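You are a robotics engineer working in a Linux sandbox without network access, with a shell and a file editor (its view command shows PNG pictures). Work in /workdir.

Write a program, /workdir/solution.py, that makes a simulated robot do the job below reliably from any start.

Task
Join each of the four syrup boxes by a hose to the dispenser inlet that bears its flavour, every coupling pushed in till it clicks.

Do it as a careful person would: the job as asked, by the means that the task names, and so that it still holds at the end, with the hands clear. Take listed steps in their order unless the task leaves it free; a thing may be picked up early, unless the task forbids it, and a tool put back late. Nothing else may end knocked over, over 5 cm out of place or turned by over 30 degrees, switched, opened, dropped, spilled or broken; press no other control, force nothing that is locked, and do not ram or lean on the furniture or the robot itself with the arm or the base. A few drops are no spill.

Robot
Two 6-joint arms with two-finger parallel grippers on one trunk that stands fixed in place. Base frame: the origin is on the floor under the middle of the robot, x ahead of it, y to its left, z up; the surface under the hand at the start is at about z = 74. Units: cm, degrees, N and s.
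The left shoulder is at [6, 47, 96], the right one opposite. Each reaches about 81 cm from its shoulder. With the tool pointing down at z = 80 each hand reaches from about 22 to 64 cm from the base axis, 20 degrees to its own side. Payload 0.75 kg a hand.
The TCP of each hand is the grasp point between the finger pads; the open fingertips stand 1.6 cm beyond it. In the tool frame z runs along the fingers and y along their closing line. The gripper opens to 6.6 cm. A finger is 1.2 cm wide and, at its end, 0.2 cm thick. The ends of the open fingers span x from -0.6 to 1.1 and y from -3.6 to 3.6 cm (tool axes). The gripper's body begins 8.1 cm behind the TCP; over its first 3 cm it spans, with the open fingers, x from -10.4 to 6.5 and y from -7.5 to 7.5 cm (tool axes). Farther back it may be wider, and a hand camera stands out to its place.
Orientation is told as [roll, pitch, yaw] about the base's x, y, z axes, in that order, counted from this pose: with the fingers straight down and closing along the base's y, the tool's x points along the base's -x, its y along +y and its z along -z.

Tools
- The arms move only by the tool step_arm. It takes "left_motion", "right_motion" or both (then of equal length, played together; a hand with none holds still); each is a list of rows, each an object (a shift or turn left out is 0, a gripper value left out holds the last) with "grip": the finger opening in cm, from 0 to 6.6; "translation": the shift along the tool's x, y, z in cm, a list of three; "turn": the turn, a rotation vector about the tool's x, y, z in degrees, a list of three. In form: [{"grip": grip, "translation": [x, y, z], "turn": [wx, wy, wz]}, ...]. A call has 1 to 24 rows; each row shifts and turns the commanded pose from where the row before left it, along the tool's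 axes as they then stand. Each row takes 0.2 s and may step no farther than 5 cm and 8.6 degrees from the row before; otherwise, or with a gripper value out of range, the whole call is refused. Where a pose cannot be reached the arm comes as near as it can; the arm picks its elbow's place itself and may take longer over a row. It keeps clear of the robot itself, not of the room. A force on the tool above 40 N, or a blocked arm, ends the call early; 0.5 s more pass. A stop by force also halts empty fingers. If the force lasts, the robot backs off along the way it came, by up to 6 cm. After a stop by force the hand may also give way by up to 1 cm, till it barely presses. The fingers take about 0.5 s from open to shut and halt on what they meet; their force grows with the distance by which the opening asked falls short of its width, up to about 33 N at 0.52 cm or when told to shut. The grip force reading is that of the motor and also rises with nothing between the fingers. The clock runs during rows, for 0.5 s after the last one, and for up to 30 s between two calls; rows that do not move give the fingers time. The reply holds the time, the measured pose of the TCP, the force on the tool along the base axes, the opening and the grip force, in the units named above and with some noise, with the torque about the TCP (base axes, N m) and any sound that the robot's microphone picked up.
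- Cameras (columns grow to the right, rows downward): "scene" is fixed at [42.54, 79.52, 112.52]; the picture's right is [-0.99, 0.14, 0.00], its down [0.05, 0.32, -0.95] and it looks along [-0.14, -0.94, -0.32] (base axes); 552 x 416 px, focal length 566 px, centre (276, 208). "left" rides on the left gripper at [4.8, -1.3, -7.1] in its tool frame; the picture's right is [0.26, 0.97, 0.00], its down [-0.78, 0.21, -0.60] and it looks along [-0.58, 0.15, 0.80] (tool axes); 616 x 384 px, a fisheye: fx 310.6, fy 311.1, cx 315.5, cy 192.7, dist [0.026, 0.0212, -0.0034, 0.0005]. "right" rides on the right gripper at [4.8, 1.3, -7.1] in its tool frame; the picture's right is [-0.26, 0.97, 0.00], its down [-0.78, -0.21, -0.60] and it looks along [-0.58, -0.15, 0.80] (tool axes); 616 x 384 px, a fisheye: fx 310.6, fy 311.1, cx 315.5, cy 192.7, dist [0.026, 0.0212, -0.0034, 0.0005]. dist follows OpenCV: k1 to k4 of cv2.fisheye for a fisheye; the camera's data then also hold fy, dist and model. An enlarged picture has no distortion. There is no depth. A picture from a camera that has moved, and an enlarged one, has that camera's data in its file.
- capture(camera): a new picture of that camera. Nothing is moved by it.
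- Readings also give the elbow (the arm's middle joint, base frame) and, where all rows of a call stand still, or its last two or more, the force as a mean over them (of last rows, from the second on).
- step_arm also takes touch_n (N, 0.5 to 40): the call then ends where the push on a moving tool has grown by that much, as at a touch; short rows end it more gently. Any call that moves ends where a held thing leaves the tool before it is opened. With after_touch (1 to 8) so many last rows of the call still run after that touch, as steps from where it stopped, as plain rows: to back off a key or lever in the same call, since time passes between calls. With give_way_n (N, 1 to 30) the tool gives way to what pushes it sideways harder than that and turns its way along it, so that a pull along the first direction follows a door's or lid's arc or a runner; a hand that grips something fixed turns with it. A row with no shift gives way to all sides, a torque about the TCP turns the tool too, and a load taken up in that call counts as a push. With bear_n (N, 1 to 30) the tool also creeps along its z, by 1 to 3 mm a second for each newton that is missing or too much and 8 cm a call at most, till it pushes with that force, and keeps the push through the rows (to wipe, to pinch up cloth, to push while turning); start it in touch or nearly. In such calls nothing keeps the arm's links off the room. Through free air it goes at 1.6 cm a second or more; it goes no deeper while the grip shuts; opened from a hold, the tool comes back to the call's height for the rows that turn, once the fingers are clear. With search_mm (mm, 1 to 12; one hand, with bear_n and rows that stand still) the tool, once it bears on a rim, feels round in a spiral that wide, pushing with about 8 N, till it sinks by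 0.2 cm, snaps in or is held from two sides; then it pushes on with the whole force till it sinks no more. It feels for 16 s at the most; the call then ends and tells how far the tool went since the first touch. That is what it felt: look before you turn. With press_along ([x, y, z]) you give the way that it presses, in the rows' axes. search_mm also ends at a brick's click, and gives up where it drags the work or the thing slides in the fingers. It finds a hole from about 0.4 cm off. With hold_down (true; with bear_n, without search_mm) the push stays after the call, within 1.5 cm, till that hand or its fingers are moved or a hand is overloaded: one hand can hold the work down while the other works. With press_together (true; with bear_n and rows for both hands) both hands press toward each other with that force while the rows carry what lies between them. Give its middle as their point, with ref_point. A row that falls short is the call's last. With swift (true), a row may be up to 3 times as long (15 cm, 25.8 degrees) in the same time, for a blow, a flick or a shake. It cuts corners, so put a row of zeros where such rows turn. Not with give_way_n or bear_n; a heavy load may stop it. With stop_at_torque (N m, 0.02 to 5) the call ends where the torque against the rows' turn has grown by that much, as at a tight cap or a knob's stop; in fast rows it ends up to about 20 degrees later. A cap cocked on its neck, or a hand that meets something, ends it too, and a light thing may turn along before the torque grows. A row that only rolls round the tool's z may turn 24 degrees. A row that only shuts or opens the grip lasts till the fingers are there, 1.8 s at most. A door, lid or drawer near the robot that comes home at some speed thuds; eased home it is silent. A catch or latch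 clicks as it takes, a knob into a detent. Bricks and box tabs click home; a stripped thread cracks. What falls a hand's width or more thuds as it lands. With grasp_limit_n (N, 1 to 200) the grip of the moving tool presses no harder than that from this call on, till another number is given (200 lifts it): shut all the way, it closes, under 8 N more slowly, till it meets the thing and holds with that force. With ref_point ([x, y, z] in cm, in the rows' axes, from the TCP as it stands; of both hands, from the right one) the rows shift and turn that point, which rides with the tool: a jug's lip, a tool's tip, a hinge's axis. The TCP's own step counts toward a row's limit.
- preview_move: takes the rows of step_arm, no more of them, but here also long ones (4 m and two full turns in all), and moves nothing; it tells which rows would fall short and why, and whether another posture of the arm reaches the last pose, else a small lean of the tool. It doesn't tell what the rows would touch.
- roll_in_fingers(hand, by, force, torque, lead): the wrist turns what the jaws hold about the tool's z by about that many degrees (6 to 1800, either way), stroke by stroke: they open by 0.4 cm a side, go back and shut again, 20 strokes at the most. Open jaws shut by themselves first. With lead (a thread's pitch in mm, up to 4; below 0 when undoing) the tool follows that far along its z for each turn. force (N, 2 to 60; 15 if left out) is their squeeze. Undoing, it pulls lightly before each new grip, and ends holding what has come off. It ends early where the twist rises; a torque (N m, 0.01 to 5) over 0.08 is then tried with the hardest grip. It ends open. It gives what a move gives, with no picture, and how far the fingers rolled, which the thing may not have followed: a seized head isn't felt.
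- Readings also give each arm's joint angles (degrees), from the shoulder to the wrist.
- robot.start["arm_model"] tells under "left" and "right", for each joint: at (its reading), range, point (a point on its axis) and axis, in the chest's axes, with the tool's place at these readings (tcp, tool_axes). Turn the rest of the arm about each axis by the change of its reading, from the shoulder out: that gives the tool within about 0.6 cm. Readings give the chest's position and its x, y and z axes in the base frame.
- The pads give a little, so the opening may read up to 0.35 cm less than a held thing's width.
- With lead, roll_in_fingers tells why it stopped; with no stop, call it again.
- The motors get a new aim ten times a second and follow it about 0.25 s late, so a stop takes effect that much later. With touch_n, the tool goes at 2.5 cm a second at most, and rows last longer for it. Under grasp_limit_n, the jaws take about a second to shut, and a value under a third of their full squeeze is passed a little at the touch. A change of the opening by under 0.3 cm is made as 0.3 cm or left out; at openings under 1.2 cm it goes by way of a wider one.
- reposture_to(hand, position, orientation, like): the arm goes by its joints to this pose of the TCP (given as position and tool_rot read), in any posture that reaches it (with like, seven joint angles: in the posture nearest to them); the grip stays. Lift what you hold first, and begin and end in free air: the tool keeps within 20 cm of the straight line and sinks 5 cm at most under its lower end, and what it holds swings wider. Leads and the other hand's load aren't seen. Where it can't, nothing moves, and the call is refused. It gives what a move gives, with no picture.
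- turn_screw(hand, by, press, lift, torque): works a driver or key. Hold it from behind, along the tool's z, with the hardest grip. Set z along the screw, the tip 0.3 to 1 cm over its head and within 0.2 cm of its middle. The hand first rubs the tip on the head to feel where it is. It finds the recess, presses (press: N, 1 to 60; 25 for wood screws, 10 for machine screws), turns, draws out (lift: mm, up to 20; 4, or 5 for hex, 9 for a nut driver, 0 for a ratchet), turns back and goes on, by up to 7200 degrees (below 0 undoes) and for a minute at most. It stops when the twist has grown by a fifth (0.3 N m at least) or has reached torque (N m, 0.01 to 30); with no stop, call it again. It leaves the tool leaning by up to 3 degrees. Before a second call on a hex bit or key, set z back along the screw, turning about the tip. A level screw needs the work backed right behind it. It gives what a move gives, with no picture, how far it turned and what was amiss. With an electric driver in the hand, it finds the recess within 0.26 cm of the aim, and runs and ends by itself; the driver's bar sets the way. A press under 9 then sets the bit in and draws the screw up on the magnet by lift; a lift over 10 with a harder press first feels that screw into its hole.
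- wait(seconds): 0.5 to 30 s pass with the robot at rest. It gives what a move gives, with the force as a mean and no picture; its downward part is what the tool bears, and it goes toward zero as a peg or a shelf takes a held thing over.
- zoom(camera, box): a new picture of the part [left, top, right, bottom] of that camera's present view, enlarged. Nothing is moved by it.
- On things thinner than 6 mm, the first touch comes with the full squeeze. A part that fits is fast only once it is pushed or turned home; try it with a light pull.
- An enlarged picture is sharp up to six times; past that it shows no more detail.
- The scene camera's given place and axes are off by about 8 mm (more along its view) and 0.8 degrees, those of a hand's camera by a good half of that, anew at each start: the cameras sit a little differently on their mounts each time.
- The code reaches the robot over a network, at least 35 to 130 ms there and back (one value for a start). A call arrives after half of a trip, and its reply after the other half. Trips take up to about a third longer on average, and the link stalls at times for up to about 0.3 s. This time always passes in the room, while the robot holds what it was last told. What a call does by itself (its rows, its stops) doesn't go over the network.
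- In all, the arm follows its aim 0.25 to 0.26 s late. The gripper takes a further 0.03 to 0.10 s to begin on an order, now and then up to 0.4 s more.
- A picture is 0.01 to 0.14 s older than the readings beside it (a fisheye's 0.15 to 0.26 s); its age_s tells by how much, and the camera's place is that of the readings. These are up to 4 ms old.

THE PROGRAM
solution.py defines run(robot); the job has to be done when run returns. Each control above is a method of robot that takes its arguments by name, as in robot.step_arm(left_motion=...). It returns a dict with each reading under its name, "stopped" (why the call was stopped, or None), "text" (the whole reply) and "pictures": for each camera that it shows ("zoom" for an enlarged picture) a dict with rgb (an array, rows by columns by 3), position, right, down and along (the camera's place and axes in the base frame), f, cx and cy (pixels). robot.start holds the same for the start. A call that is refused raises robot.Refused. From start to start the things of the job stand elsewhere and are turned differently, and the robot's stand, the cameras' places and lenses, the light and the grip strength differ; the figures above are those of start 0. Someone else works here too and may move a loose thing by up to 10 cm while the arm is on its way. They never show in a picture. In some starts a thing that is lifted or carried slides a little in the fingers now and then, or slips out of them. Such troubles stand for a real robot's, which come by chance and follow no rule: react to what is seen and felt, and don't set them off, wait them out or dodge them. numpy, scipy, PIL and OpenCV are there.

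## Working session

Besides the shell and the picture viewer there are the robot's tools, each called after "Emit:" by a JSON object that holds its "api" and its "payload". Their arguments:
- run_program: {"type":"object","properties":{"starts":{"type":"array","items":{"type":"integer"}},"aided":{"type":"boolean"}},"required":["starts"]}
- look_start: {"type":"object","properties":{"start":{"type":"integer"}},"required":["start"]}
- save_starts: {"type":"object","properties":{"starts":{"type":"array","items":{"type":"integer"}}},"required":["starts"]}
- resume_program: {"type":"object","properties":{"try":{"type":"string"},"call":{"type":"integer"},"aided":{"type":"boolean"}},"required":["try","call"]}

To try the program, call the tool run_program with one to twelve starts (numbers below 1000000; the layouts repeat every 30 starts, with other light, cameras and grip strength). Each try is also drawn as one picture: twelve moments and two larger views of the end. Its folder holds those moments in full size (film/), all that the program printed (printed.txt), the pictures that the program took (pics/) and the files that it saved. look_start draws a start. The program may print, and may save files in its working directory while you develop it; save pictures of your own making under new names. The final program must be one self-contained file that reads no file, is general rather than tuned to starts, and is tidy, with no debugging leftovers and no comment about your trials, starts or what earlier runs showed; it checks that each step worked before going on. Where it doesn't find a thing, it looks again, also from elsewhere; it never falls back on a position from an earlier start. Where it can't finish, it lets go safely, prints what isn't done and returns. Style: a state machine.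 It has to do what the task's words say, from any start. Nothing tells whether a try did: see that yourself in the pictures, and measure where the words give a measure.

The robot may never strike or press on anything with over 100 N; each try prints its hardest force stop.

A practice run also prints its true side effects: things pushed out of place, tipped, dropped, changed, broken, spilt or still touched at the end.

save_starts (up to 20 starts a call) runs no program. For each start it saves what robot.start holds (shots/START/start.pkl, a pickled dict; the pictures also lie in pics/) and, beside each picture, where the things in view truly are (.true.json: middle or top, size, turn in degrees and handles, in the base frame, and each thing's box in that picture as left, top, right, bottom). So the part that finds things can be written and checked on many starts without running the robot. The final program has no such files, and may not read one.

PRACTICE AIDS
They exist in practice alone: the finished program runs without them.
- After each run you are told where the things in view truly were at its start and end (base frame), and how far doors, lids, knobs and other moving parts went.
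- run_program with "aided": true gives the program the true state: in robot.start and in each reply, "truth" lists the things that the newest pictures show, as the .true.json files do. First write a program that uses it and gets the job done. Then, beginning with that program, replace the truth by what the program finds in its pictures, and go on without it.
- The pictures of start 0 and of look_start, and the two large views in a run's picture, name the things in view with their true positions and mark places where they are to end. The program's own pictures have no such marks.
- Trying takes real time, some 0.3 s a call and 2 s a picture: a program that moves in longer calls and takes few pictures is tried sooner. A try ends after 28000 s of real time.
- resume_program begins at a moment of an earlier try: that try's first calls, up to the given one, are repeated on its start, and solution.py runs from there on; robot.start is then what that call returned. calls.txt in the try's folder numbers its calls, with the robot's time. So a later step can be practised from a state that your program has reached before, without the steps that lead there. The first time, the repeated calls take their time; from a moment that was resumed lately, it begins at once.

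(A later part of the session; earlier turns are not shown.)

```bash
cd /workdir; cat dev/parts/a_head* dev/parts/b_vision*
```

```text
"""Joins each syrup box by a hose to the dispenser inlet of its flavour.

Units are cm, N and radians; places are in the base frame unless a name says otherwise.
"""
import itertools
from dataclasses import dataclass
from functools import cached_property
from typing import NamedTuple

import cv2
import numpy as np
from scipy import ndimage
from scipy.spatial.distance import cdist
from scipy.spatial.transform import Rotation

TABLE = 74.0
SOCKET_HEIGHT = TABLE + 4.2
CARRY_HEIGHT = TABLE + 15
X, Y, UP = np.eye(3)
LEVEL = X + Y


class Setback(Exception):
    """A step did not work; the job goes on from a new look at the table."""


# ------------------------------------------------------------------ geometry

def unit(v):
    return v / np.linalg.norm(v, axis=-1, keepdims=True)


def turn(rotation_vector):
    return Rotation.from_rotvec(rotation_vector).as_matrix()


def turn_vector(matrix):
    return Rotation.from_matrix(matrix).as_rotvec()


def turn_between(a, b):
    """The smallest rotation that takes the direction a to b."""
    normal = np.cross(a, b)
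    sine = np.linalg.norm(normal) + 1e-12
    return turn(normal / sine * np.arctan2(sine, a @ b))


def heading(angle):
    return np.array([np.cos(angle), np.sin(angle), 0.0])


def axes_along(axis):
    """Rows: the axis, the level direction to its left, and the one above both."""
    x, y, z = axis
    level = np.hypot(x, y) + 1e-12
    return np.array([axis, [-y / level, x / level, 0], [-z * x / level, -z * y / level, level]])


def grid(*ranges):
    return np.stack(np.meshgrid(*ranges, indexing='ij'), -1).reshape(-1, len(ranges))


class Pose(NamedTuple):
    """A place of the TCP; the columns of `axes` are the tool's axes."""
    position: np.ndarray
    axes: np.ndarray

    def shifted(self, by):
        return Pose(self.position + by, self.axes)

    def raised_to(self, height):
        return self.shifted(max(0, height - self.position[2]) * UP)

    def turned(self, rotation, pivot):
        return Pose(pivot + rotation @ (self.position - pivot), rotation @ self.axes)

    def to_base(self, points):
        return self.position + points @ self.axes.T

    def to_tool(self, points):
        return (points - self.position) @ self.axes


class Line(NamedTuple):
    """A round part: its front end, and the axis from there into the part."""
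    origin: np.ndarray
    axis: np.ndarray

    def at(self, distance):
        return self.origin + distance * self.axis

    def shifted(self, by):
        return Line(self.origin + by, self.axis)

    def to_base(self, pose):
        return Line(pose.to_base(self.origin), pose.axes @ self.axis)

    def to_tool(self, pose):
        return Line(pose.to_tool(self.origin), self.axis @ pose.axes)


def divided(start, goal, step):
    """The straight way between two poses, in equal steps of at most so many cm and 1.8 times as many degrees."""
    shift, spin = goal.position - start.position, turn_vector(start.axes.T @ goal.axes)
    count = int(max(np.linalg.norm(shift) / step, np.linalg.norm(spin) / np.radians(1.8 * step))) + 1
    return [Pose(start.position + share * shift, start.axes @ turn(share * spin)) for share in np.arange(1, count + 1) / count]


HAND_DOWN = np.diag([-1.0, 1.0, -1.0])


def hand_axes(forward, tilt, roll=0.0):
    """Tool axes for a hand that faces `forward`, leans back by `tilt` and to its right by `roll` degrees."""
    lean = turn(np.radians(roll) * X) @ turn(-np.radians(tilt) * Y)
    return axes_along(forward).T @ lean @ HAND_DOWN


# ------------------------------------------------------------------ pictures and outline fitting

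class Picture:
    """An image with the model of the camera that took it."""

    def __init__(self, data):
        self.rgb = data['rgb']
        self.size = np.array(self.rgb.shape[1::-1])
        self.eye = np.array(data['position'], float)
        self.axes = np.array([data['right'], data['down'], data['along']], float)
        self.focal = np.array([data['f'], data.get('fy', data['f'])])
        self.centre = np.array([data['cx'], data['cy']])
        self.fisheye = data['dist'] if data.get('model') == 'fisheye' else None
        self.log = np.log(cv2.GaussianBlur(self.rgb.astype('f4'), (0, 0), 0.8) + 15)
        self.clear = np.pad(np.ones(self.size[::-1] - 8, bool), 4)

    def project(self, points):
        local = (points - self.eye) @ self.axes.T
        sideways, ahead = local[..., :2], local[..., 2:]
        if self.fisheye is None:
            return self.centre + self.focal * sideways / np.maximum(ahead, 1e-3)
        radius = np.linalg.norm(sideways, axis=-1, keepdims=True) + 1e-9
        angle = np.arctan2(radius, ahead)
        bent = angle * np.polyval([*self.fisheye[::-1], 1], angle ** 2)
        return self.centre + self.focal * sideways * bent / radius

    def ray(self, pixels):
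        sideways = (np.asarray(pixels) - self.centre) / self.focal
        bent = np.linalg.norm(sideways, axis=-1, keepdims=True) + 1e-9
        angle = np.arctan(bent)
        for _ in range(0 if self.fisheye is None else 6):
            angle = bent / np.polyval([*self.fisheye[::-1], 1], angle ** 2)
        return np.concatenate([sideways / bent * np.sin(angle), np.cos(angle)], -1) @ self.axes

    def point(self, pixels, height):
        """Where the rays of these pixels come down to a height."""
        rays = self.ray(pixels)
        return self.eye + rays * (self.eye[2] - height) / np.maximum(-rays[..., 2:], 0.05)

    def shows(self, pixels):
        column, row = np.moveaxis(np.clip(pixels, 0, self.size - 1).astype(int), -1, 0)
        return self.clear[row, column]

    def leave_out(self, fingers, pose):
        """Marks the pixels that show the fingers."""
        pixels = np.indices(self.size).T + 0.5
        self.clear &= ~fingers.hide(pose.to_tool(self.eye), self.ray(pixels) @ pose.axes)

    def heighten_colours(self):
        """Lets edges between grey and coloured things count for more than those of mere shading."""
        self.log += 1.5 * (self.log - self.log.mean(2, keepdims=True))

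    def pixels_per_cm(self, point):
        return np.linalg.norm(self.project(point + 0.1 * self.axes[0]) - self.project(point)) * 10


def sample(image, pixels):
    """Values of an image at a two-dimensional array of places."""
    return cv2.remap(image, (pixels - 0.5).astype('f4'), None, cv2.INTER_LINEAR, borderMode=cv2.BORDER_REPLICATE)


@dataclass
class Lathe:
    """A turned shape, given by pairs (distance from its front end, radius)."""
    middle: float
    profile: list
    rims: list
    flanks: list

    def hides(self, line, eye, points):
        """Which of the points lie behind this shape as seen from the eye."""
        steps = np.r_[0.03, np.arange(0.06, 7, 0.07)][:, None]
        local = (points[:, None] + steps * unit(eye - points)[:, None] - line.origin) @ axes_along(line.axis).T
        lengths, radii = np.array(self.profile).T
        radius = np.interp(local[..., 0], lengths + 1e-6 * np.arange(len(lengths)), radii, left=0, right=0)
        return (np.hypot(local[..., 1], local[..., 2]) < radius - 0.004).any(1)

    def outline(self, line, eye):
        """Points of the visible edges, and the edges' directions there."""
        frame = axes_along(line.axis)
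        seen_from = frame @ (eye - line.origin)
        facing = np.arctan2(seen_from[2], seen_from[1])
        rows = []
        around = facing + (np.arange(40) + 0.5) * np.pi / 20
        for length, radius in self.rims:
            rows += [(length, radius * np.cos(a), radius * np.sin(a), 0, -np.sin(a), np.cos(a)) for a in around]
        for first, last, radius in self.flanks:
            half = np.arccos(min(1, radius / np.hypot(*seen_from[1:])))
            for a, length in itertools.product((facing - half, facing + half), np.arange(first, last, 0.12)):
                rows.append((length, radius * np.cos(a), radius * np.sin(a), 1, 0, 0))
        rows = np.array(rows)
        points, tangents = line.origin + rows[:, :3] @ frame, rows[:, 3:] @ frame
        visible = ~self.hides(line, eye, points)
        return points[visible], tangents[visible]


SOCKET = Lathe(middle=1.1,
               profile=[(0, 1.15), (0.1, 1.25), (1.8, 1.25), (1.8, 1.49), (2.2, 1.49)],
               rims=[(0, 0.52), (0, 1.15), (0.1, 1.25), (1.8, 1.25), (1.8, 1.49), (2.2, 1.49)],
               flanks=[(0.2, 1.8, 1.25)])
COUPLING = Lathe(middle=3.1,
                 profile=[(0, 0.29), (0.12, 0.385), (1.48, 0.385), (1.48, 0.8), (1.58, 0.9), (4.59, 0.9), (4.69, 0.8),
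                          (4.69, 0.6), (5.7, 0.53), (5.7, 0.4), (6.7, 0.4)],
                 rims=[(0.12, 0.385), (1.58, 0.9), (4.59, 0.9), (4.69, 0.8), (5.7, 0.53)],
                 flanks=[(1.64, 2.05, 0.9), (2.2, 4.1, 0.92), (4.2, 4.59, 0.9)])
SOCKET_LENGTH = 2.2
STEM_LENGTH = 1.48
COUPLING_LENGTH = 5.7


class Fingers:
    """The two fingers as the hand's camera sees them, in the tool's axes."""
    # One finger, shut: its knuckle, down its rear edge, across its tip and up its front edge.
    CORNERS = np.array([(1.8, 6, -2.7), (1.8, 2.05, -2.7), (1.45, 1.53, -1.47), (0.8, 0.18, 1.66),
                        (0.63, 0.02, 1.67), (-0.19, 0.02, 1.67), (-1.25, 0.31, -1.44)])
    middle = 0.0

    def __init__(self, opening):
        self.corners = {side: (self.CORNERS + opening / 2 * Y) * [1, side, 1] for side in (1, -1)}

    def outline(self, line, eye):
        edges = [(corners[i], corners[i + 1]) for corners in self.corners.values() for i in (2, 4, 5)]
        rows = [(a + along * unit(b - a), unit(b - a)) for a, b in edges
                for along in np.arange(0.1, np.linalg.norm(b - a) - 0.05, 0.12)]
        return line.origin + np.array(rows)[:, 0], np.array(rows)[:, 1]

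    def hide(self, eye, rays):
        hidden = False
        for side, corners in self.corners.items():
            normals = -side * unit(np.cross(corners[:-1] - eye, corners[1:] - eye))
            knuckle, _, rear, _, tip, front = np.moveaxis(rays @ normals.T > -0.012, -1, 0)
            hidden = hidden | (knuckle | rear) & tip & front
        return hidden


# The share of an outline that has to meet edges for a fit to count.
LEAST_SHARE = 0.5


def edge_normals(picture, points, tangents):
    pixels = picture.project(points)
    along = unit(picture.project(points + 0.01 * tangents) - pixels)
    return pixels, np.c_[-along[:, 1], along[:, 0]]


def likely_lines(picture, shape, guess, shifts, axes, blur):
    """The shifted and turned guesses whose outlines agree best with the picture's edges, the best first."""
    middle = guess.at(shape.middle)
    sigma = blur * picture.pixels_per_cm(middle)
    smooth = cv2.GaussianBlur(picture.log, (0, 0), max(0.5, sigma / 3))
    dx, dy = (cv2.Sobel(smooth, -1, *order, scale=sigma / 8) for order in ((1, 0), (0, 1)))
    tensor = np.dstack([(dx * dx - dy * dy).sum(2), 2 * (dx * dy).sum(2), (dx * dx + dy * dy).sum(2)])
    tensor = cv2.GaussianBlur(tensor[..., :2] / (tensor[..., 2:] + 0.015) * picture.clear[..., None], (0, 0), sigma)
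    tensor -= cv2.GaussianBlur(tensor, (0, 0), 3 * sigma)
    found = []
    for axis in axes:
        line = Line(middle - shape.middle * axis, axis)
        points, tangents = (part[::2] for part in shape.outline(line, picture.eye))
        nx, ny = edge_normals(picture, points, tangents)[1].T
        pixels = picture.project(points + shifts[:, None])
        scores = sample(tensor, pixels).reshape(len(shifts), -1) @ np.c_[nx * nx - ny * ny, 2 * nx * ny].ravel() / len(points)
        best = []
        for i in np.argsort(-scores)[:100]:
            if len(best) < 3 and all(np.linalg.norm(shifts[i] - shifts[j]) > 8 * blur for j in best):
                best.append(i)
        found += [(scores[i], line.shifted(shifts[i])) for i in best]
    return [line for _, line in sorted(found, key=lambda item: -item[0])]


def nearest_edges(picture, pixels, normals, reach):
    """For each pixel the offset of the clearest edge nearby along its normal, and whether there is one."""
    offsets = np.arange(-reach - 2, reach + 2.1, 0.5)
    across = pixels[:, None] + normals[:, None] * offsets[:, None]
    along = normals[:, None, ::-1] * [2, -2]
    values = sum(sample(picture.log, across + side * along) for side in (-1, 0, 1)) / 3
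    slope, offsets = np.linalg.norm(values[:, 4:] - values[:, :-4], axis=2), offsets[3:-3]
    before, here, after = slope[:, :-2], slope[:, 1:-1], slope[:, 2:]
    merit = ((here > before) & (here >= after)) * np.minimum(here, 0.3) * np.exp(-(offsets / reach) ** 2)
    best = np.arange(len(pixels)), merit.argmax(1)
    fraction = 0.25 * (after - before)[best] / np.maximum((2 * here - before - after)[best], 1e-6)
    return offsets[best[1]] + fraction, (merit[best] > 0) & (here[best] > 0.05)


def refine(picture, shape, line, fixed_axis=False, covered=None):
    """Fits the shape's outline to the edges; returns its line and the share of the outline that met one."""
    scale = picture.pixels_per_cm(line.at(1))
    damping = np.diag([2, 2, 2] + [1e9 if fixed_axis else 50] * 2)
    share = 0.0
    for reach in np.maximum(np.array([0.14, 0.1, 0.07, 0.05, 0.035, 0.025, 0.025]) * scale, 2):
        points, tangents = shape.outline(line, picture.eye)
        usable = picture.shows(picture.project(points))
        if covered is not None:
            usable &= ~covered(points)
        if usable.sum() < 0.35 * len(points):
            return line, 0.0
        points = points[usable]
        pixels, normals = edge_normals(picture, points, tangents[usable])
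        offsets, present = nearest_edges(picture, pixels, normals, reach)
        pivots = axes_along(line.axis)[1:]
        moves = [*np.eye(3), *(np.cross(pivot, points - line.origin) for pivot in pivots)]
        slopes = np.array([((picture.project(points + 1e-3 * move) - pixels) * normals).sum(1) for move in moves]) * 1e3
        change = np.zeros(5)
        for _ in range(6):
            misses = offsets - change @ slopes
            weighted = slopes * present / (1 + (misses / max(reach / 4, 0.6)) ** 2)
            change = np.linalg.solve(weighted @ slopes.T + damping, weighted @ offsets)
        line = Line(line.origin + change[:3], turn(change[3:] @ pivots) @ line.axis)
        share = np.mean(present & (np.abs(misses) < 1))
    return line, share


def locate(picture, shape, guess, shifts, axes, blur=0.07, **options):
    """The best fit of the shape among the shifts and axes around the guess, and its share of met edges."""
    best = guess, 0.0
    for count, start in enumerate(likely_lines(picture, shape, guess, shifts, axes, blur)[:12]):
        best = max(best, refine(picture, shape, start, **options), key=lambda fit: fit[1])
        if count >= 2 and best[1] > 0.75:
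            break
    # A fit that is only half good has often taken one rim for the next, or a groove for the flank.
    sight = unit(best[0].at(shape.middle) - picture.eye)
    for along, deeper in [(0.15, 0), (-0.15, 0), (0, -0.7), (0, 0.7), (0.3, 0), (-0.3, 0), (0, -1.4), (0, 1.4),
                          (0.6, 0), (-0.6, 0), (0.15, -0.7), (-0.15, -0.7), (0.15, 0), (-0.15, 0)]:
        if 0.35 < best[1] < 0.75:
            axis = guess.axis if deeper else best[0].axis
            start = Line(best[0].at(shape.middle) + (along - shape.middle) * axis + deeper * sight, axis)
            best = max(best, refine(picture, shape, start, **options), key=lambda fit: fit[1])
    return best


def shifts_in_view(picture, point, sideways, deep):
    """Shifts of a point: finely across the line of sight, coarsely along it."""
    across = np.arange(-sideways, sideways + 1e-6, 0.1)
    return grid(np.arange(-deep, deep + 1e-6, 0.5), across, across) @ axes_along(unit(point - picture.eye))


def axes_near(axis, yaws=(0,), pitches=(0,)):
    _, left, up = axes_along(axis)
    return [turn(np.radians(yaw * up + pitch * left)) @ axis for yaw in yaws for pitch in pitches]


# ------------------------------------------------------------------ sockets

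# Colours as log(red / green), log(blue / green).
FLAVOURS = {'lemon': (0.17, -1.5), 'grape': (0.3, 0.85), 'mint': (-0.9, -0.4), 'peach': (0.65, -0.8)}


def colour_likeness(picture, flavour):
    colour = np.array(FLAVOURS[flavour], 'f4')
    chroma = (picture.log[..., ::2] - picture.log[..., 1:2]) / (colour @ colour)
    return np.clip(chroma @ colour - 1.5 * np.abs(chroma @ (colour[::-1] * [1, -1])), 0, 1).astype('f4') * picture.clear


def colour_spots(picture, flavour, pixels_per_cm, least):
    """The pixels of the socket-sized spots of a flavour's colour, the clearest first."""
    likeness = colour_likeness(picture, flavour)
    inner, outer = (cv2.GaussianBlur(likeness, (0, 0), width * pixels_per_cm) for width in (0.8, 1.6))
    contrast = inner - outer
    peaks = np.argwhere((contrast > least) & (contrast == ndimage.maximum_filter(contrast, int(3 * pixels_per_cm))))
    return [peak[::-1] + 0.5 for peak in sorted(peaks, key=lambda peak: -contrast[tuple(peak)])]


def fit_socket(picture, flavour, middle, axis, yaws, deep):
    """The socket of this flavour whose middle lies near the given one, or None."""
    level = unit(axis * LEVEL)
    line, share = locate(picture, SOCKET, Line(middle - SOCKET.middle * level, level),
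                         shifts_in_view(picture, middle, 1.5, deep), axes_near(level, yaws, (-4, 4)))
    note('  fit', line, share)
    face = line.origin + 0.85 * np.array([heading(a) for a in np.arange(0, 6.2, 0.3)])[:, [2, 0, 1]] @ axes_along(line.axis)
    coloured = np.median(sample(colour_likeness(picture, flavour), picture.project(face[None]))) > 0.2
    return line if coloured and share > LEAST_SHARE else None
```

```bash
cd /workdir; cat dev/parts/c_arm* dev/parts/d_map*
```

```text
# ------------------------------------------------------------------ the arms

# The hand's housing, its rail, the motor with the wrist, and the camera: from and to along each of the tool's axes.
HAND_BODY = np.concatenate([grid(*(np.linspace(low, high, int((high - low) / 2.5) + 2) for low, high in part)) for part in (
    [(-10.4, -5), (-2.4, 2.4), (-14, -9.3)], [(-3, 3), (-7.5, 7.5), (-10.5, -7.6)],
    [(-3.3, 3), (-3, 3), (-28, -10)], [(3.5, 7), (-3.3, 3.3), (-10, -6.5)])])


class Arm:
    """One arm: its kinematics, its newest readings and the pose that it is told to keep."""
    JOINTS = [0, 1, 3, 4, 5, 6]
    STIFFNESS = np.array([75, 230, 250, 55, 90, 17]) * 100.0
    REACH = 58.5
    LEAST_WRIST_BEND = np.radians(14)
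    TRUNK_FRONT, TRUNK_TOP = 16.8, 90

    def __init__(self, robot, name):
        self.robot, self.name = robot, name
        self.side = 1 if name == 'left' else -1
        model = robot.start['arm_model'][name]
        chest = Pose(np.array(robot.start['chest position']), np.array(robot.start['chest axes']).T)
        self.home_angles = np.radians(model['at'])[self.JOINTS]
        self.limits = np.radians(model['range'])[self.JOINTS]
        self.pivots = chest.to_base(np.array(model['point'])[self.JOINTS])
        self.hinges = unit(np.array(model['axis'])[self.JOINTS] @ chest.axes.T)
        self.home = Pose(chest.to_base(np.array(model['tcp'])), chest.axes @ np.array(model['tool_axes']).T)
        self.shoulder = self.pivots[1]
        self.wrist = self.home.to_tool(self.pivots[4])
        self.clicks = 0
        self.read(robot.start)
        self.aim = self.pose
        self.camera = self.pose.to_tool(np.array(robot.start['pictures'][name]['position']))
        self.camera_error, self.calibrated = np.zeros(3), False

    def read(self, reply):
        self.reply = reply
        self.clicks += 'snap' in reply['text']
        rotation = Rotation.from_euler('xyz', reply[self.name + '_tool_rot'], degrees=True).as_matrix()
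        self.pose = Pose(np.array(reply[self.name + '_position']), rotation @ HAND_DOWN)
        self.angles = np.radians(reply[self.name + '_joint angles'])[self.JOINTS]
        self.opening, self.squeeze = reply[self.name + '_opening'], reply[self.name + '_grasp_force']
        self.force = np.array(reply[self.name + '_force'])

    def forward(self, angles):
        """The tool's pose and the Jacobian at these joint angles."""
        rotation, shift, hinges, pivots = np.eye(3), np.zeros(3), [], []
        steps = turn(self.hinges * (angles - self.home_angles)[:, None])
        for hinge, pivot, step in zip(self.hinges, self.pivots, steps):
            hinges.append(rotation @ hinge)
            pivots.append(rotation @ pivot + shift)
            rotation = rotation @ step
            shift = pivots[-1] - rotation @ pivot
        pose = Pose(rotation @ self.home.position + shift, rotation @ self.home.axes)
        return pose, np.c_[np.cross(hinges, pose.position - pivots), hinges].T

    def solve(self, pose):
        """The joint angles for a pose, with the elbow up and the wrist bent downward."""
        angles = self.home_angles.copy()
        now, wanted = self.pivots[4] - self.shoulder, pose.to_base(self.wrist) - self.shoulder
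        angles[0] += self.hinges[0, 2] * (np.arctan2(wanted[1], wanted[0]) - np.arctan2(now[1], now[0]))
        for _ in range(6):
            reached, jacobian = self.forward(angles)
            wrist = reached.to_base(self.wrist)
            slopes = jacobian[:3, :3] + np.cross(jacobian[3:, :3].T, wrist - reached.position).T
            angles[:3] += np.clip(np.linalg.solve(slopes, self.shoulder + wanted - wrist), -0.6, 0.6)
        angles[3:] = 0
        straight, jacobian = self.forward(angles)
        forearm, hinge, fingers = jacobian[3:, 3:].T
        frame = np.array([forearm, hinge, np.cross(forearm, hinge)])
        rest = frame @ pose.axes @ straight.axes.T @ frame.T
        angles[3:] = Rotation.from_matrix(rest).as_euler('XYX') * [1, 1, np.sign(forearm @ fingers)]
        return angles

    def stretch(self, pose):
        return np.linalg.norm(pose.to_base(self.wrist) - self.shoulder)

    def reaches(self, pose, spare=0.0):
        x, _, z = pose.to_base(HAND_BODY).T
        blocked = (x < self.TRUNK_FRONT + 0.4 * spare) & (z < self.TRUNK_TOP) | (z < TABLE + 1.5)
        if blocked.any() or not 22 < self.stretch(pose) < self.REACH - spare:
            return False
        angles = self.solve(pose)
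        margins = 0.1 + spare * np.array([0, 0, 0, 0, 0, 0.15])
        within = (angles > self.limits[:, 0] + margins) & (angles < self.limits[:, 1] - margins)
        return within.all() and angles[4] > self.LEAST_WRIST_BEND + np.radians(3 * spare)

    def route(self, start, goal):
        """Poses along a smooth motion of the joints that does not sag below the straight way."""
        first, last = self.solve(start), self.solve(goal)
        count = int(np.degrees(np.abs(last - first).max()) / 4) + 1
        poses = []
        for share in np.arange(1, count) / count:
            height = start.position[2] + share * (goal.position[2] - start.position[2])
            poses.append(self.forward(first + share * (last - first))[0].raised_to(height))
        return poses + [goal]

    def follow(self, poses, step=4.5, grip=None, **options):
        """Goes straight from pose to pose. Any stop but an awaited touch is a setback."""
        aims = [self.aim]
        for goal in poses:
            aims += divided(aims[-1], goal, step)
        rows = [{'translation': list(a.to_tool(b.position)), 'turn': list(np.degrees(turn_vector(a.axes.T @ b.axes)))}
                for a, b in zip(aims, aims[1:])]
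        rows.append({})
        if grip is not None:
            rows[0]['grip'] = grip
        for first in range(0, len(rows), 24):
            self.read(self.robot.step_arm(**{self.name + '_motion': rows[first:first + 24]}, **options))
            if 'lies on the row' in self.reply['text']:
                way = unit(aims[-1].position - aims[0].position)
                self.aim = aims[0].shifted((self.pose.position - aims[0].position) @ way * way)
                return
            if self.reply['stopped'] or 'out of reach' in self.reply['text']:
                note('STOP', self.name, self.reply['stopped'], self.pose.position, aims[-1].position)
                self.aim = self.pose
                raise Setback(self.reply['stopped'] or 'a pose is out of reach')
        self.aim = aims[-1]

    def travel(self, goal, **options):
        self.follow(self.route(self.aim, goal), **options)

    def correct(self, goal, **options):
        """Moves the aim by what the readings lack of the goal, which makes up for friction and sag."""
        aim = Pose(self.aim.position + goal.position - self.pose.position, goal.axes @ self.pose.axes.T @ self.aim.axes)
        self.follow([aim], step=1.5, **options)

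    def renew_aim(self):
        """Tells the robot the aim outright, since rows only add to an aim that stops may have changed."""
        angles = Rotation.from_matrix(self.aim.axes @ HAND_DOWN).as_euler('xyz', degrees=True)
        self.read(self.robot.reposture_to(hand=self.name, position=list(self.aim.position), orientation=list(angles),
                                          like=self.reply[self.name + '_joint angles']))

    def grip(self, opening, **options):
        self.follow([], grip=opening, **options)

    def lag(self):
        """By how much friction and load keep each joint from its aim."""
        return self.solve(self.aim) - self.solve(self.pose)

    def pressing(self, pose, lag, force, point):
        """The aim at which the soft joints, held at this pose and lagging so, exert this force through this point."""
        angles = self.solve(pose)
        torques = self.forward(angles)[1].T @ np.r_[force, np.cross(point - pose.position, force)]
        return self.forward(angles + lag + torques / self.STIFFNESS)[0]

    def calibrate_camera(self):
        """Learns from a picture of the open fingers where the camera really sits on the hand."""
        picture = Picture(self.robot.capture(camera=self.name)['pictures'][self.name])
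        picture.eye, picture.axes = self.pose.to_tool(picture.eye), picture.axes @ self.pose.axes
        shifts = grid(*[np.arange(-1.8, 1.81, 0.15)] * 3)
        line, share = locate(picture, Fingers(self.opening), Line(np.zeros(3), X), shifts, [X], 0.12, fixed_axis=True)
        if share > 0.6:
            self.camera, self.camera_error, self.calibrated = picture.eye - line.origin, line.origin, True
        note('  camera', self.name, line.origin, share)

    def develop(self, data):
        picture = Picture(data)
        picture.eye -= self.pose.axes @ self.camera_error
        picture.leave_out(Fingers(self.opening), self.pose)
        return picture

    def picture(self):
        return self.develop(self.robot.capture(camera=self.name)['pictures'][self.name])

    def close_up(self, overview, point, radius):
        """An enlarged picture of the surroundings of a point in the overview."""
        half = np.clip(radius * overview.pixels_per_cm(point), 52, 150)
        centre = np.clip(overview.project(point), half, overview.size - half)
        box = [int(value) for value in (*(centre - half), *(centre + half))]
        return self.develop(self.robot.zoom(camera=self.name, box=box)['pictures']['zoom'])


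# ------------------------------------------------------------------ a map of the hoses

def join_views(pictures):
    """Turns pictures taken from one spot so that each agrees with the one before."""
    finder, matcher = cv2.SIFT_create(contrastThreshold=0.02), cv2.BFMatcher(crossCheck=True)
    features = [finder.detectAndCompute(picture.rgb, picture.clear.astype('u1')) for picture in pictures]
    for i in range(1, len(pictures)):
        (known_points, known), (new_points, new) = features[i - 1], features[i]
        if min(len(known_points), len(new_points)) < 10:
            continue
        pairs = np.array([(known_points[match.queryIdx].pt, new_points[match.trainIdx].pt)
                          for match in matcher.match(known, new)]) + 0.5
        wanted = unit(pictures[i - 1].point(pairs[:, 0], TABLE + 2) - pictures[i].eye)
        seen = pictures[i].ray(pairs[:, 1])
        correction, over_table = np.eye(3), wanted[:, 0] > -0.1
        for tolerance in np.radians([7, 3, 1.5, 0.7, 0.35]):
            agree = over_table & (np.linalg.norm(seen @ correction.T - wanted, axis=1) < tolerance)
            if agree.sum() >= 6:
                correction = Rotation.align_vectors(wanted[agree], seen[agree])[0].as_matrix()
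        pictures[i].axes = pictures[i].axes @ correction.T


def disc(diameter):
    return cv2.getStructuringElement(cv2.MORPH_ELLIPSE, (int(diameter) | 1,) * 2)


class Map:
    """A level plane as the pictures show it, between two corners; columns run along x and rows along y."""
    CELL = 0.2

    def __init__(self, pictures, low, high, height):
        self.low, self.height = np.array(low[:2]), height
        size = ((np.array(high[:2]) - self.low) / self.CELL).astype(int)
        self.points = self.point(np.indices(size).T + 0.5)
        total, weights = 0, 1e-9
        for picture in pictures:
            pixels = picture.project(self.points)
            weight = sample(cv2.distanceTransform(picture.clear.astype('u1'), cv2.DIST_L2, 3), pixels) ** 4
            total, weights = total + weight[..., None] * sample(picture.rgb, pixels), weights + weight
        self.clear = weights > 0.5
        nearest = ndimage.distance_transform_edt(~self.clear, return_distances=False, return_indices=True)
        self.log = np.log(total / weights[..., None] + 15).astype('f4')[tuple(nearest)]

    def point(self, cells):
        return np.concatenate([self.low + self.CELL * cells, np.full(cells[..., :1].shape, self.height)], -1)

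    def value(self, image, points):
        cells = (points[..., :2] - self.low) / self.CELL
        return sample(image, cells.reshape(-1, cells.shape[-2], 2)).reshape(points.shape[:-1] + image.shape[2:])


def front_direction(area, flavour, socket):
    """The axis of a socket, from the level edges of the coloured label above it."""
    likeness = cv2.GaussianBlur(colour_likeness(area, flavour), (0, 0), 1.5)
    dy, dx = np.gradient(likeness)
    near = (np.abs(area.points - socket - [8, 0, 0]) < [5.5, 12, 1]).all(2)
    slants = np.degrees(np.arctan(dy[near] / (dx[near] + 1e-9)))
    votes, edges = np.histogram(slants, 71, (-35.5, 35.5), weights=np.hypot(dx, dy)[near] ** 2)
    return heading(np.radians(edges[ndimage.gaussian_filter1d(votes, 2).argmax()] + 0.5))


def front_spots(area):
    """The coloured spots on a map at the sockets' height that have no other, such as a label's, in front of them."""
    spots = [(flavour, area.point(spot)) for flavour in FLAVOURS for spot in colour_spots(area, flavour, 1 / area.CELL, 0.11)]
    return [(flavour, point) for flavour, point in spots
            if not any(point[0] - other[0] > max(2, 0.6 * abs(point[1] - other[1])) for _, other in spots)]


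def find_sockets(area):
    """The spouts of the boxes and the inlets that the map shows, by flavour and kind."""
    spots, sockets = front_spots(area), {}
    for flavour, point in spots:
        in_row = any(name != flavour and 3.5 < np.linalg.norm(other - point) < 7 for name, other in spots)
        sockets.setdefault((flavour, 'inlet' if in_row else 'box'), point)
    row = sorted((point for (_, kind), point in sockets.items() if kind == 'inlet'), key=lambda point: point[1])
    if len(row) < 3:
        raise Setback('the inlets are not in sight')
    for (flavour, kind), point in sockets.items():
        axis = front_direction(area, flavour, point) if kind == 'box' else unit(np.cross(row[-1] - row[0], UP))
        sockets[flavour, kind] = Line(point - SOCKET.middle * axis, axis)
    return sockets


def track_sockets(area, known):
    """The known sockets where the map shows them, and the keys of those it does show; the others shift with the rest."""
    spots = front_spots(area)
    shifts = {key: [point - line.at(SOCKET.middle) for flavour, point in spots if flavour == key[0]] for key, line in known.items()}
    small = [shift for options in shifts.values() for shift in options if np.linalg.norm(shift) < 7]
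    if len(small) < 2:
        raise Setback('the sockets are not in sight')
    common = np.median(small, 0)
    sockets, seen = {}, set()
    for key, line in known.items():
        # A box may have been moved aside; a spot that lies farther back is its label.
        near = [shift for shift in shifts[key] if np.linalg.norm(shift - common) < (12 if key[1] == 'box' else 2.5)
                and (shift - common)[0] < 3]
        sockets[key] = line.shifted(min(near, key=lambda shift: shift[0] + 0.3 * np.linalg.norm(shift - common), default=common))
        seen.update([key] if near else [])
    return sockets, seen


class Hose(NamedTuple):
    """A way that a hose may run, in steps of 1 cm, from one coupling to the other."""
    start: Line
    path: np.ndarray
    end: Line
    cost: float

    def dearer(self, by):
        return self._replace(cost=self.cost + by)


class Front(NamedTuple):
    """The ends of the cheapest ways of one length along a hose, and which ends of the front before they go on from."""
    points: np.ndarray
    angles: np.ndarray
    costs: np.ndarray
    parents: np.ndarray


def path_through(fronts, index):
    """The way that leads to this end of the last front."""
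    path = []
    for front in fronts[::-1]:
        path.append(front.points[index])
        index = front.parents[index]
    return np.array(path[::-1])


class HoseMap(Map):
    """Where the white hoses and their couplings lie."""
    ANGLES = np.radians(np.arange(0, 360, 7.5))
    BENDS = np.radians([-30, -23, -17, -12, -7, -3, 0, 3, 7, 12, 17, 23, 30])
    BEAM = 2500

    def __init__(self, pictures, low, high):
        super().__init__(pictures, low, high, TABLE + 0.7)
        self.eye = pictures[-1].eye
        grey = cv2.GaussianBlur(self.log.min(2), (0, 0), 0.5)
        ground = cv2.morphologyEx(cv2.medianBlur(grey, 5), cv2.MORPH_CLOSE, disc(0.6 / self.CELL))
        lighter = grey - cv2.morphologyEx(ground, cv2.MORPH_OPEN, disc(4.4 / self.CELL))
        contrast = np.maximum(cv2.GaussianBlur(cv2.dilate(lighter, disc(2.6 / self.CELL)), (0, 0), 3), 0.45)
        self.white = np.clip(2 * lighter / contrast - 0.5, 0, 1) * self.clear
        xx, xy, yy = (-6 * ndimage.gaussian_filter(grey, 1.3, order=order) / contrast for order in ((0, 2), (1, 1), (2, 0)))
        self.ridges = np.dstack([(xx + yy) / 2, (yy - xx) / 2, -xy])
        self.beige = cv2.medianBlur(255 * (self.log[..., 0] - self.log[..., 2] > 0.2).astype('u1'), 25) > 0
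        self.room = self.CELL * ndimage.distance_transform_edt(self.clear & (self.white < 0.6)).astype('f4')
        self.taken, self.toll = 0 * self.white, 1.5 * (1 - self.white)

    @cached_property
    def coupling_scores(self):
        return np.array([self.coupling_score(angle) for angle in self.ANGLES])

    def mark_taken(self, paths):
        """Marks the ways of hoses that are done with, which later traces will shun."""
        for path in paths:
            cv2.polylines(self.taken, [((path[:, :2] - self.low) / self.CELL).astype('i4')], False, 1, round(1.2 / self.CELL))
        self.toll += 0.7 * self.taken

    def image_of(self, point):
        """Where a raised point shows on the map."""
        return self.eye + (point - self.eye) * (self.eye[2] - self.height) / (self.eye[2] - point[2])

    def sector(self, angles):
        return np.round(angles / self.ANGLES[1]).astype(int) % len(self.ANGLES)

    def coupling_score(self, angle):
        """For each cell, how much it looks like the middle of a coupling whose hose leaves at this angle."""
        offsets = (np.indices((55, 55)).T - 27) * self.CELL
        along, aside = offsets @ heading(angle)[:2], np.abs(offsets @ heading(angle + np.pi / 2)[:2])
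        kernel = 0
        for first, last, inner, outer, weight in COUPLING_ZONES:
            zone = np.clip(np.min([along - first, last - along, aside - inner, outer - aside], 0) / self.CELL + 0.5, 0, 1)
            kernel = kernel + weight * zone / zone.sum()
        return cv2.filter2D(self.white, -1, kernel.astype('f4')) - 0.3 - 0.4 * self.beige

    def score(self, coupling):
        """How much the map looks like this coupling."""
        sector = self.sector(np.arctan2(*coupling.axis[1::-1]))
        return self.value(self.coupling_scores[sector], coupling.at(COUPLING.middle)[None, None]).item()

    def share(self, image, stretch):
        """The mean of an image along a straight stretch of hose."""
        cells = stretch.at(COUPLING.middle) + grid(np.linspace(-2, 2, 9), [-0.3, 0, 0.3], [0]) @ axes_along(stretch.axis)
        return self.value(image, cells[None]).mean()

    def crowding(self, middles, axes):
        """How near to other hoses couplings would lie at these places."""
        bodies = middles[:, None] + np.arange(-3, 4)[:, None] * axes[:, None]
        return (2.5 - np.minimum(self.value(self.room, bodies), 2.5)).mean(1) ** 2

    def couplings(self, least):
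        """The couplings with at least this score, the clearest first."""
        best = self.coupling_scores.max(0)
        peaks = [tuple(peak) for peak in np.argwhere((best > least) & (best == cv2.dilate(best, disc(2.6 / self.CELL))))]
        return [lying(self.points[peak], heading(self.ANGLES[self.coupling_scores[(..., *peak)].argmax()]))
                for peak in sorted(peaks, key=lambda peak: -best[peak])]

    def trace(self, coupling, count):
        """A beam search along the white ridges from a coupling's rear: its front after each of so many steps of 1 cm."""
        aside, bend = grid(np.arange(-1.2, 1.3, 0.2), np.radians([-15, 0, 15])).T
        points = self.image_of(coupling.at(COUPLING_LENGTH)) + aside[:, None] * axes_along(coupling.axis)[1]
        angles, costs, fronts = np.arctan2(*coupling.axis[1::-1]) + bend, aside ** 2, []
        # A hose has straight legs and a bend in its middle.
        for stiffness in np.interp(np.abs(np.arange(count) - HOSE_LENGTH / 2), [BEND_HALF, BEND_HALF + 4], [SOFT, STIFF]):
            angles = angles[:, None] + self.BENDS
            ahead, left = np.cos(angles), np.sin(angles)
            ways = np.dstack([ahead, left, 0 * angles])
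            points = points[:, None] + ways
            mean, cosine, sine = np.moveaxis(self.value(self.ridges, points), -1, 0)
            ridge = np.clip(0.5 * mean + 1.5 * (cosine * (ahead ** 2 - left ** 2) + sine * 2 * ahead * left), 0, 1)
            toll = (self.value(self.toll, points) + self.value(self.toll, points - ways / 2)) / 2
            costs = (costs[:, None] + toll + 0.8 - ridge + stiffness * self.BENDS ** 2).ravel()
            order = np.argsort(costs)[:5 * self.BEAM]
            points, angles = points.reshape(-1, 3)[order], angles.ravel()[order]
            states = np.round(points[:, :2] / 0.3) @ [1e6, 1e3] + self.sector(angles)
            kept = np.sort(np.unique(states, return_index=True)[1])[:self.BEAM]
            points, angles, costs = points[kept], angles[kept], costs[order[kept]]
            fronts.append(Front(points, angles, costs, order[kept] // len(self.BENDS)))
        return fronts

    def follow(self, coupling, edge):
        """The likely ways of the hose that leaves this coupling; one may hang over the table's edge, one may end unseen."""
        rear = coupling.at(COUPLING_LENGTH)
        length = HOSE_LENGTH + 0.7 * (rear - self.image_of(rear)) @ coupling.axis
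        fronts, arrivals, hanging, blind = self.trace(coupling, int(length) + 7), [], [], []
        for count, (points, angles, costs, _) in enumerate(fronts, 1):
            ways = np.c_[np.cos(angles), np.sin(angles), 0 * angles]
            for i in np.flatnonzero((points[:, 0] < edge - 1.5) & (ways[:, 0] < -0.5) & (count < length))[:1]:
                hanging.append((costs[i] + HANGING, count, i, lying(points[i] - (length + 3 - count) * X, X)))
            if count > length - 7:
                middles = points + (COUPLING_LENGTH - COUPLING.middle) * ways
                columns, rows = np.clip((middles[:, :2] - self.low) / self.CELL, 0, np.array(self.white.shape[::-1]) - 1).astype(int).T
                scores = self.coupling_scores[self.sector(angles + np.pi), rows, columns]
                totals = costs + UNLIKENESS * (1 - np.maximum(scores, 0)) + 0.15 * (count - length) ** 2
                arrivals += [(totals[i], count, i, lying(middles[i], -ways[i])) for i in np.flatnonzero(scores > 0.35)[:150]]
                blind += [(totals[i], count, i, lying(middles[i], -ways[i])) for i in [totals.argmin()]]
        hoses = []
        for total, count, index, end in sorted(arrivals + sorted(hanging)[:1] + sorted(blind)[:1], key=lambda arrival: arrival[0]):
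            if len(hoses) < 6 and not any(same_coupling(end, hose.end) for hose in hoses):
                hoses.append(Hose(coupling, path_through(fronts[:count], index), end, total))
        return hoses

    def offset_from(self, earlier, point):
        """How far the surroundings of a point of an earlier map lie off on this one, and how alike they look."""
        reach = 5.6
        around = (np.indices(np.array(self.white.shape[::-1]) + 2 * round(reach / self.CELL)).T + 0.5) - reach / self.CELL
        now, fits = cv2.GaussianBlur(self.white, (0, 0), 2), []
        for angle in np.radians([-8, -4, 0, 4, 8]):
            points = point + (self.point(around) - point) @ turn(angle * UP)
            before = cv2.GaussianBlur(earlier.value(earlier.white, points), (0, 0), 2)
            likeness = np.nan_to_num(cv2.matchTemplate(before, now, cv2.TM_CCOEFF_NORMED, mask=self.clear.astype('f4')))
            offsets = reach - self.CELL * np.indices(likeness.shape[::-1]).T
            likeness -= 0.003 * (offsets ** 2).sum(2)
            fits.append((likeness.max(), *offsets.reshape(-1, 2)[likeness.argmax()]))
        likeness, *offset = max(fits)
        return np.array([*offset, 0]), likeness


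def lying(middle, axis):
    return Line(np.r_[middle[:2], TABLE + 0.9] - COUPLING.middle * axis, axis)


def untraced(coupling):
    """The first stretch of a coupling's hose, taken to be straight."""
    return Hose(coupling, coupling.at(COUPLING_LENGTH + np.arange(6, 0, -1)[:, None]), coupling, UNTRACED)


def same_coupling(a, b):
    along, aside, _ = axes_along(a.axis) @ (a.at(COUPLING.middle) - b.at(COUPLING.middle))
    return abs(along) < 3 and abs(aside) < 1.2 and a.axis @ b.axis > 0.7


HOSE_LENGTH = 54
BEND_HALF, SOFT, STIFF = 7, 4, 30
# What it costs to take for a coupling something wholly unlike one, to do without seeing one, and without a traced way.
UNLIKENESS, HANGING, UNTRACED = 14, 17, 32
# Around a coupling's middle: from, to (toward the hose), inner, outer (to either side), weight of whiteness there.
COUPLING_ZONES = [(-1.3, 1.3, -1, 0.4, 0.3), (-1.3, 1.3, 0.4, 0.8, 0.7), (-1.3, 1.3, 1.25, 1.7, -0.4),
                  (-2.9, -2.1, -1, 1.0, -0.5), (-4.4, -3.4, -1, 0.7, -0.2), (1.9, 3.2, 0.6, 1.0, -0.6), (3, 5, -1, 0.3, 0.3)]
```

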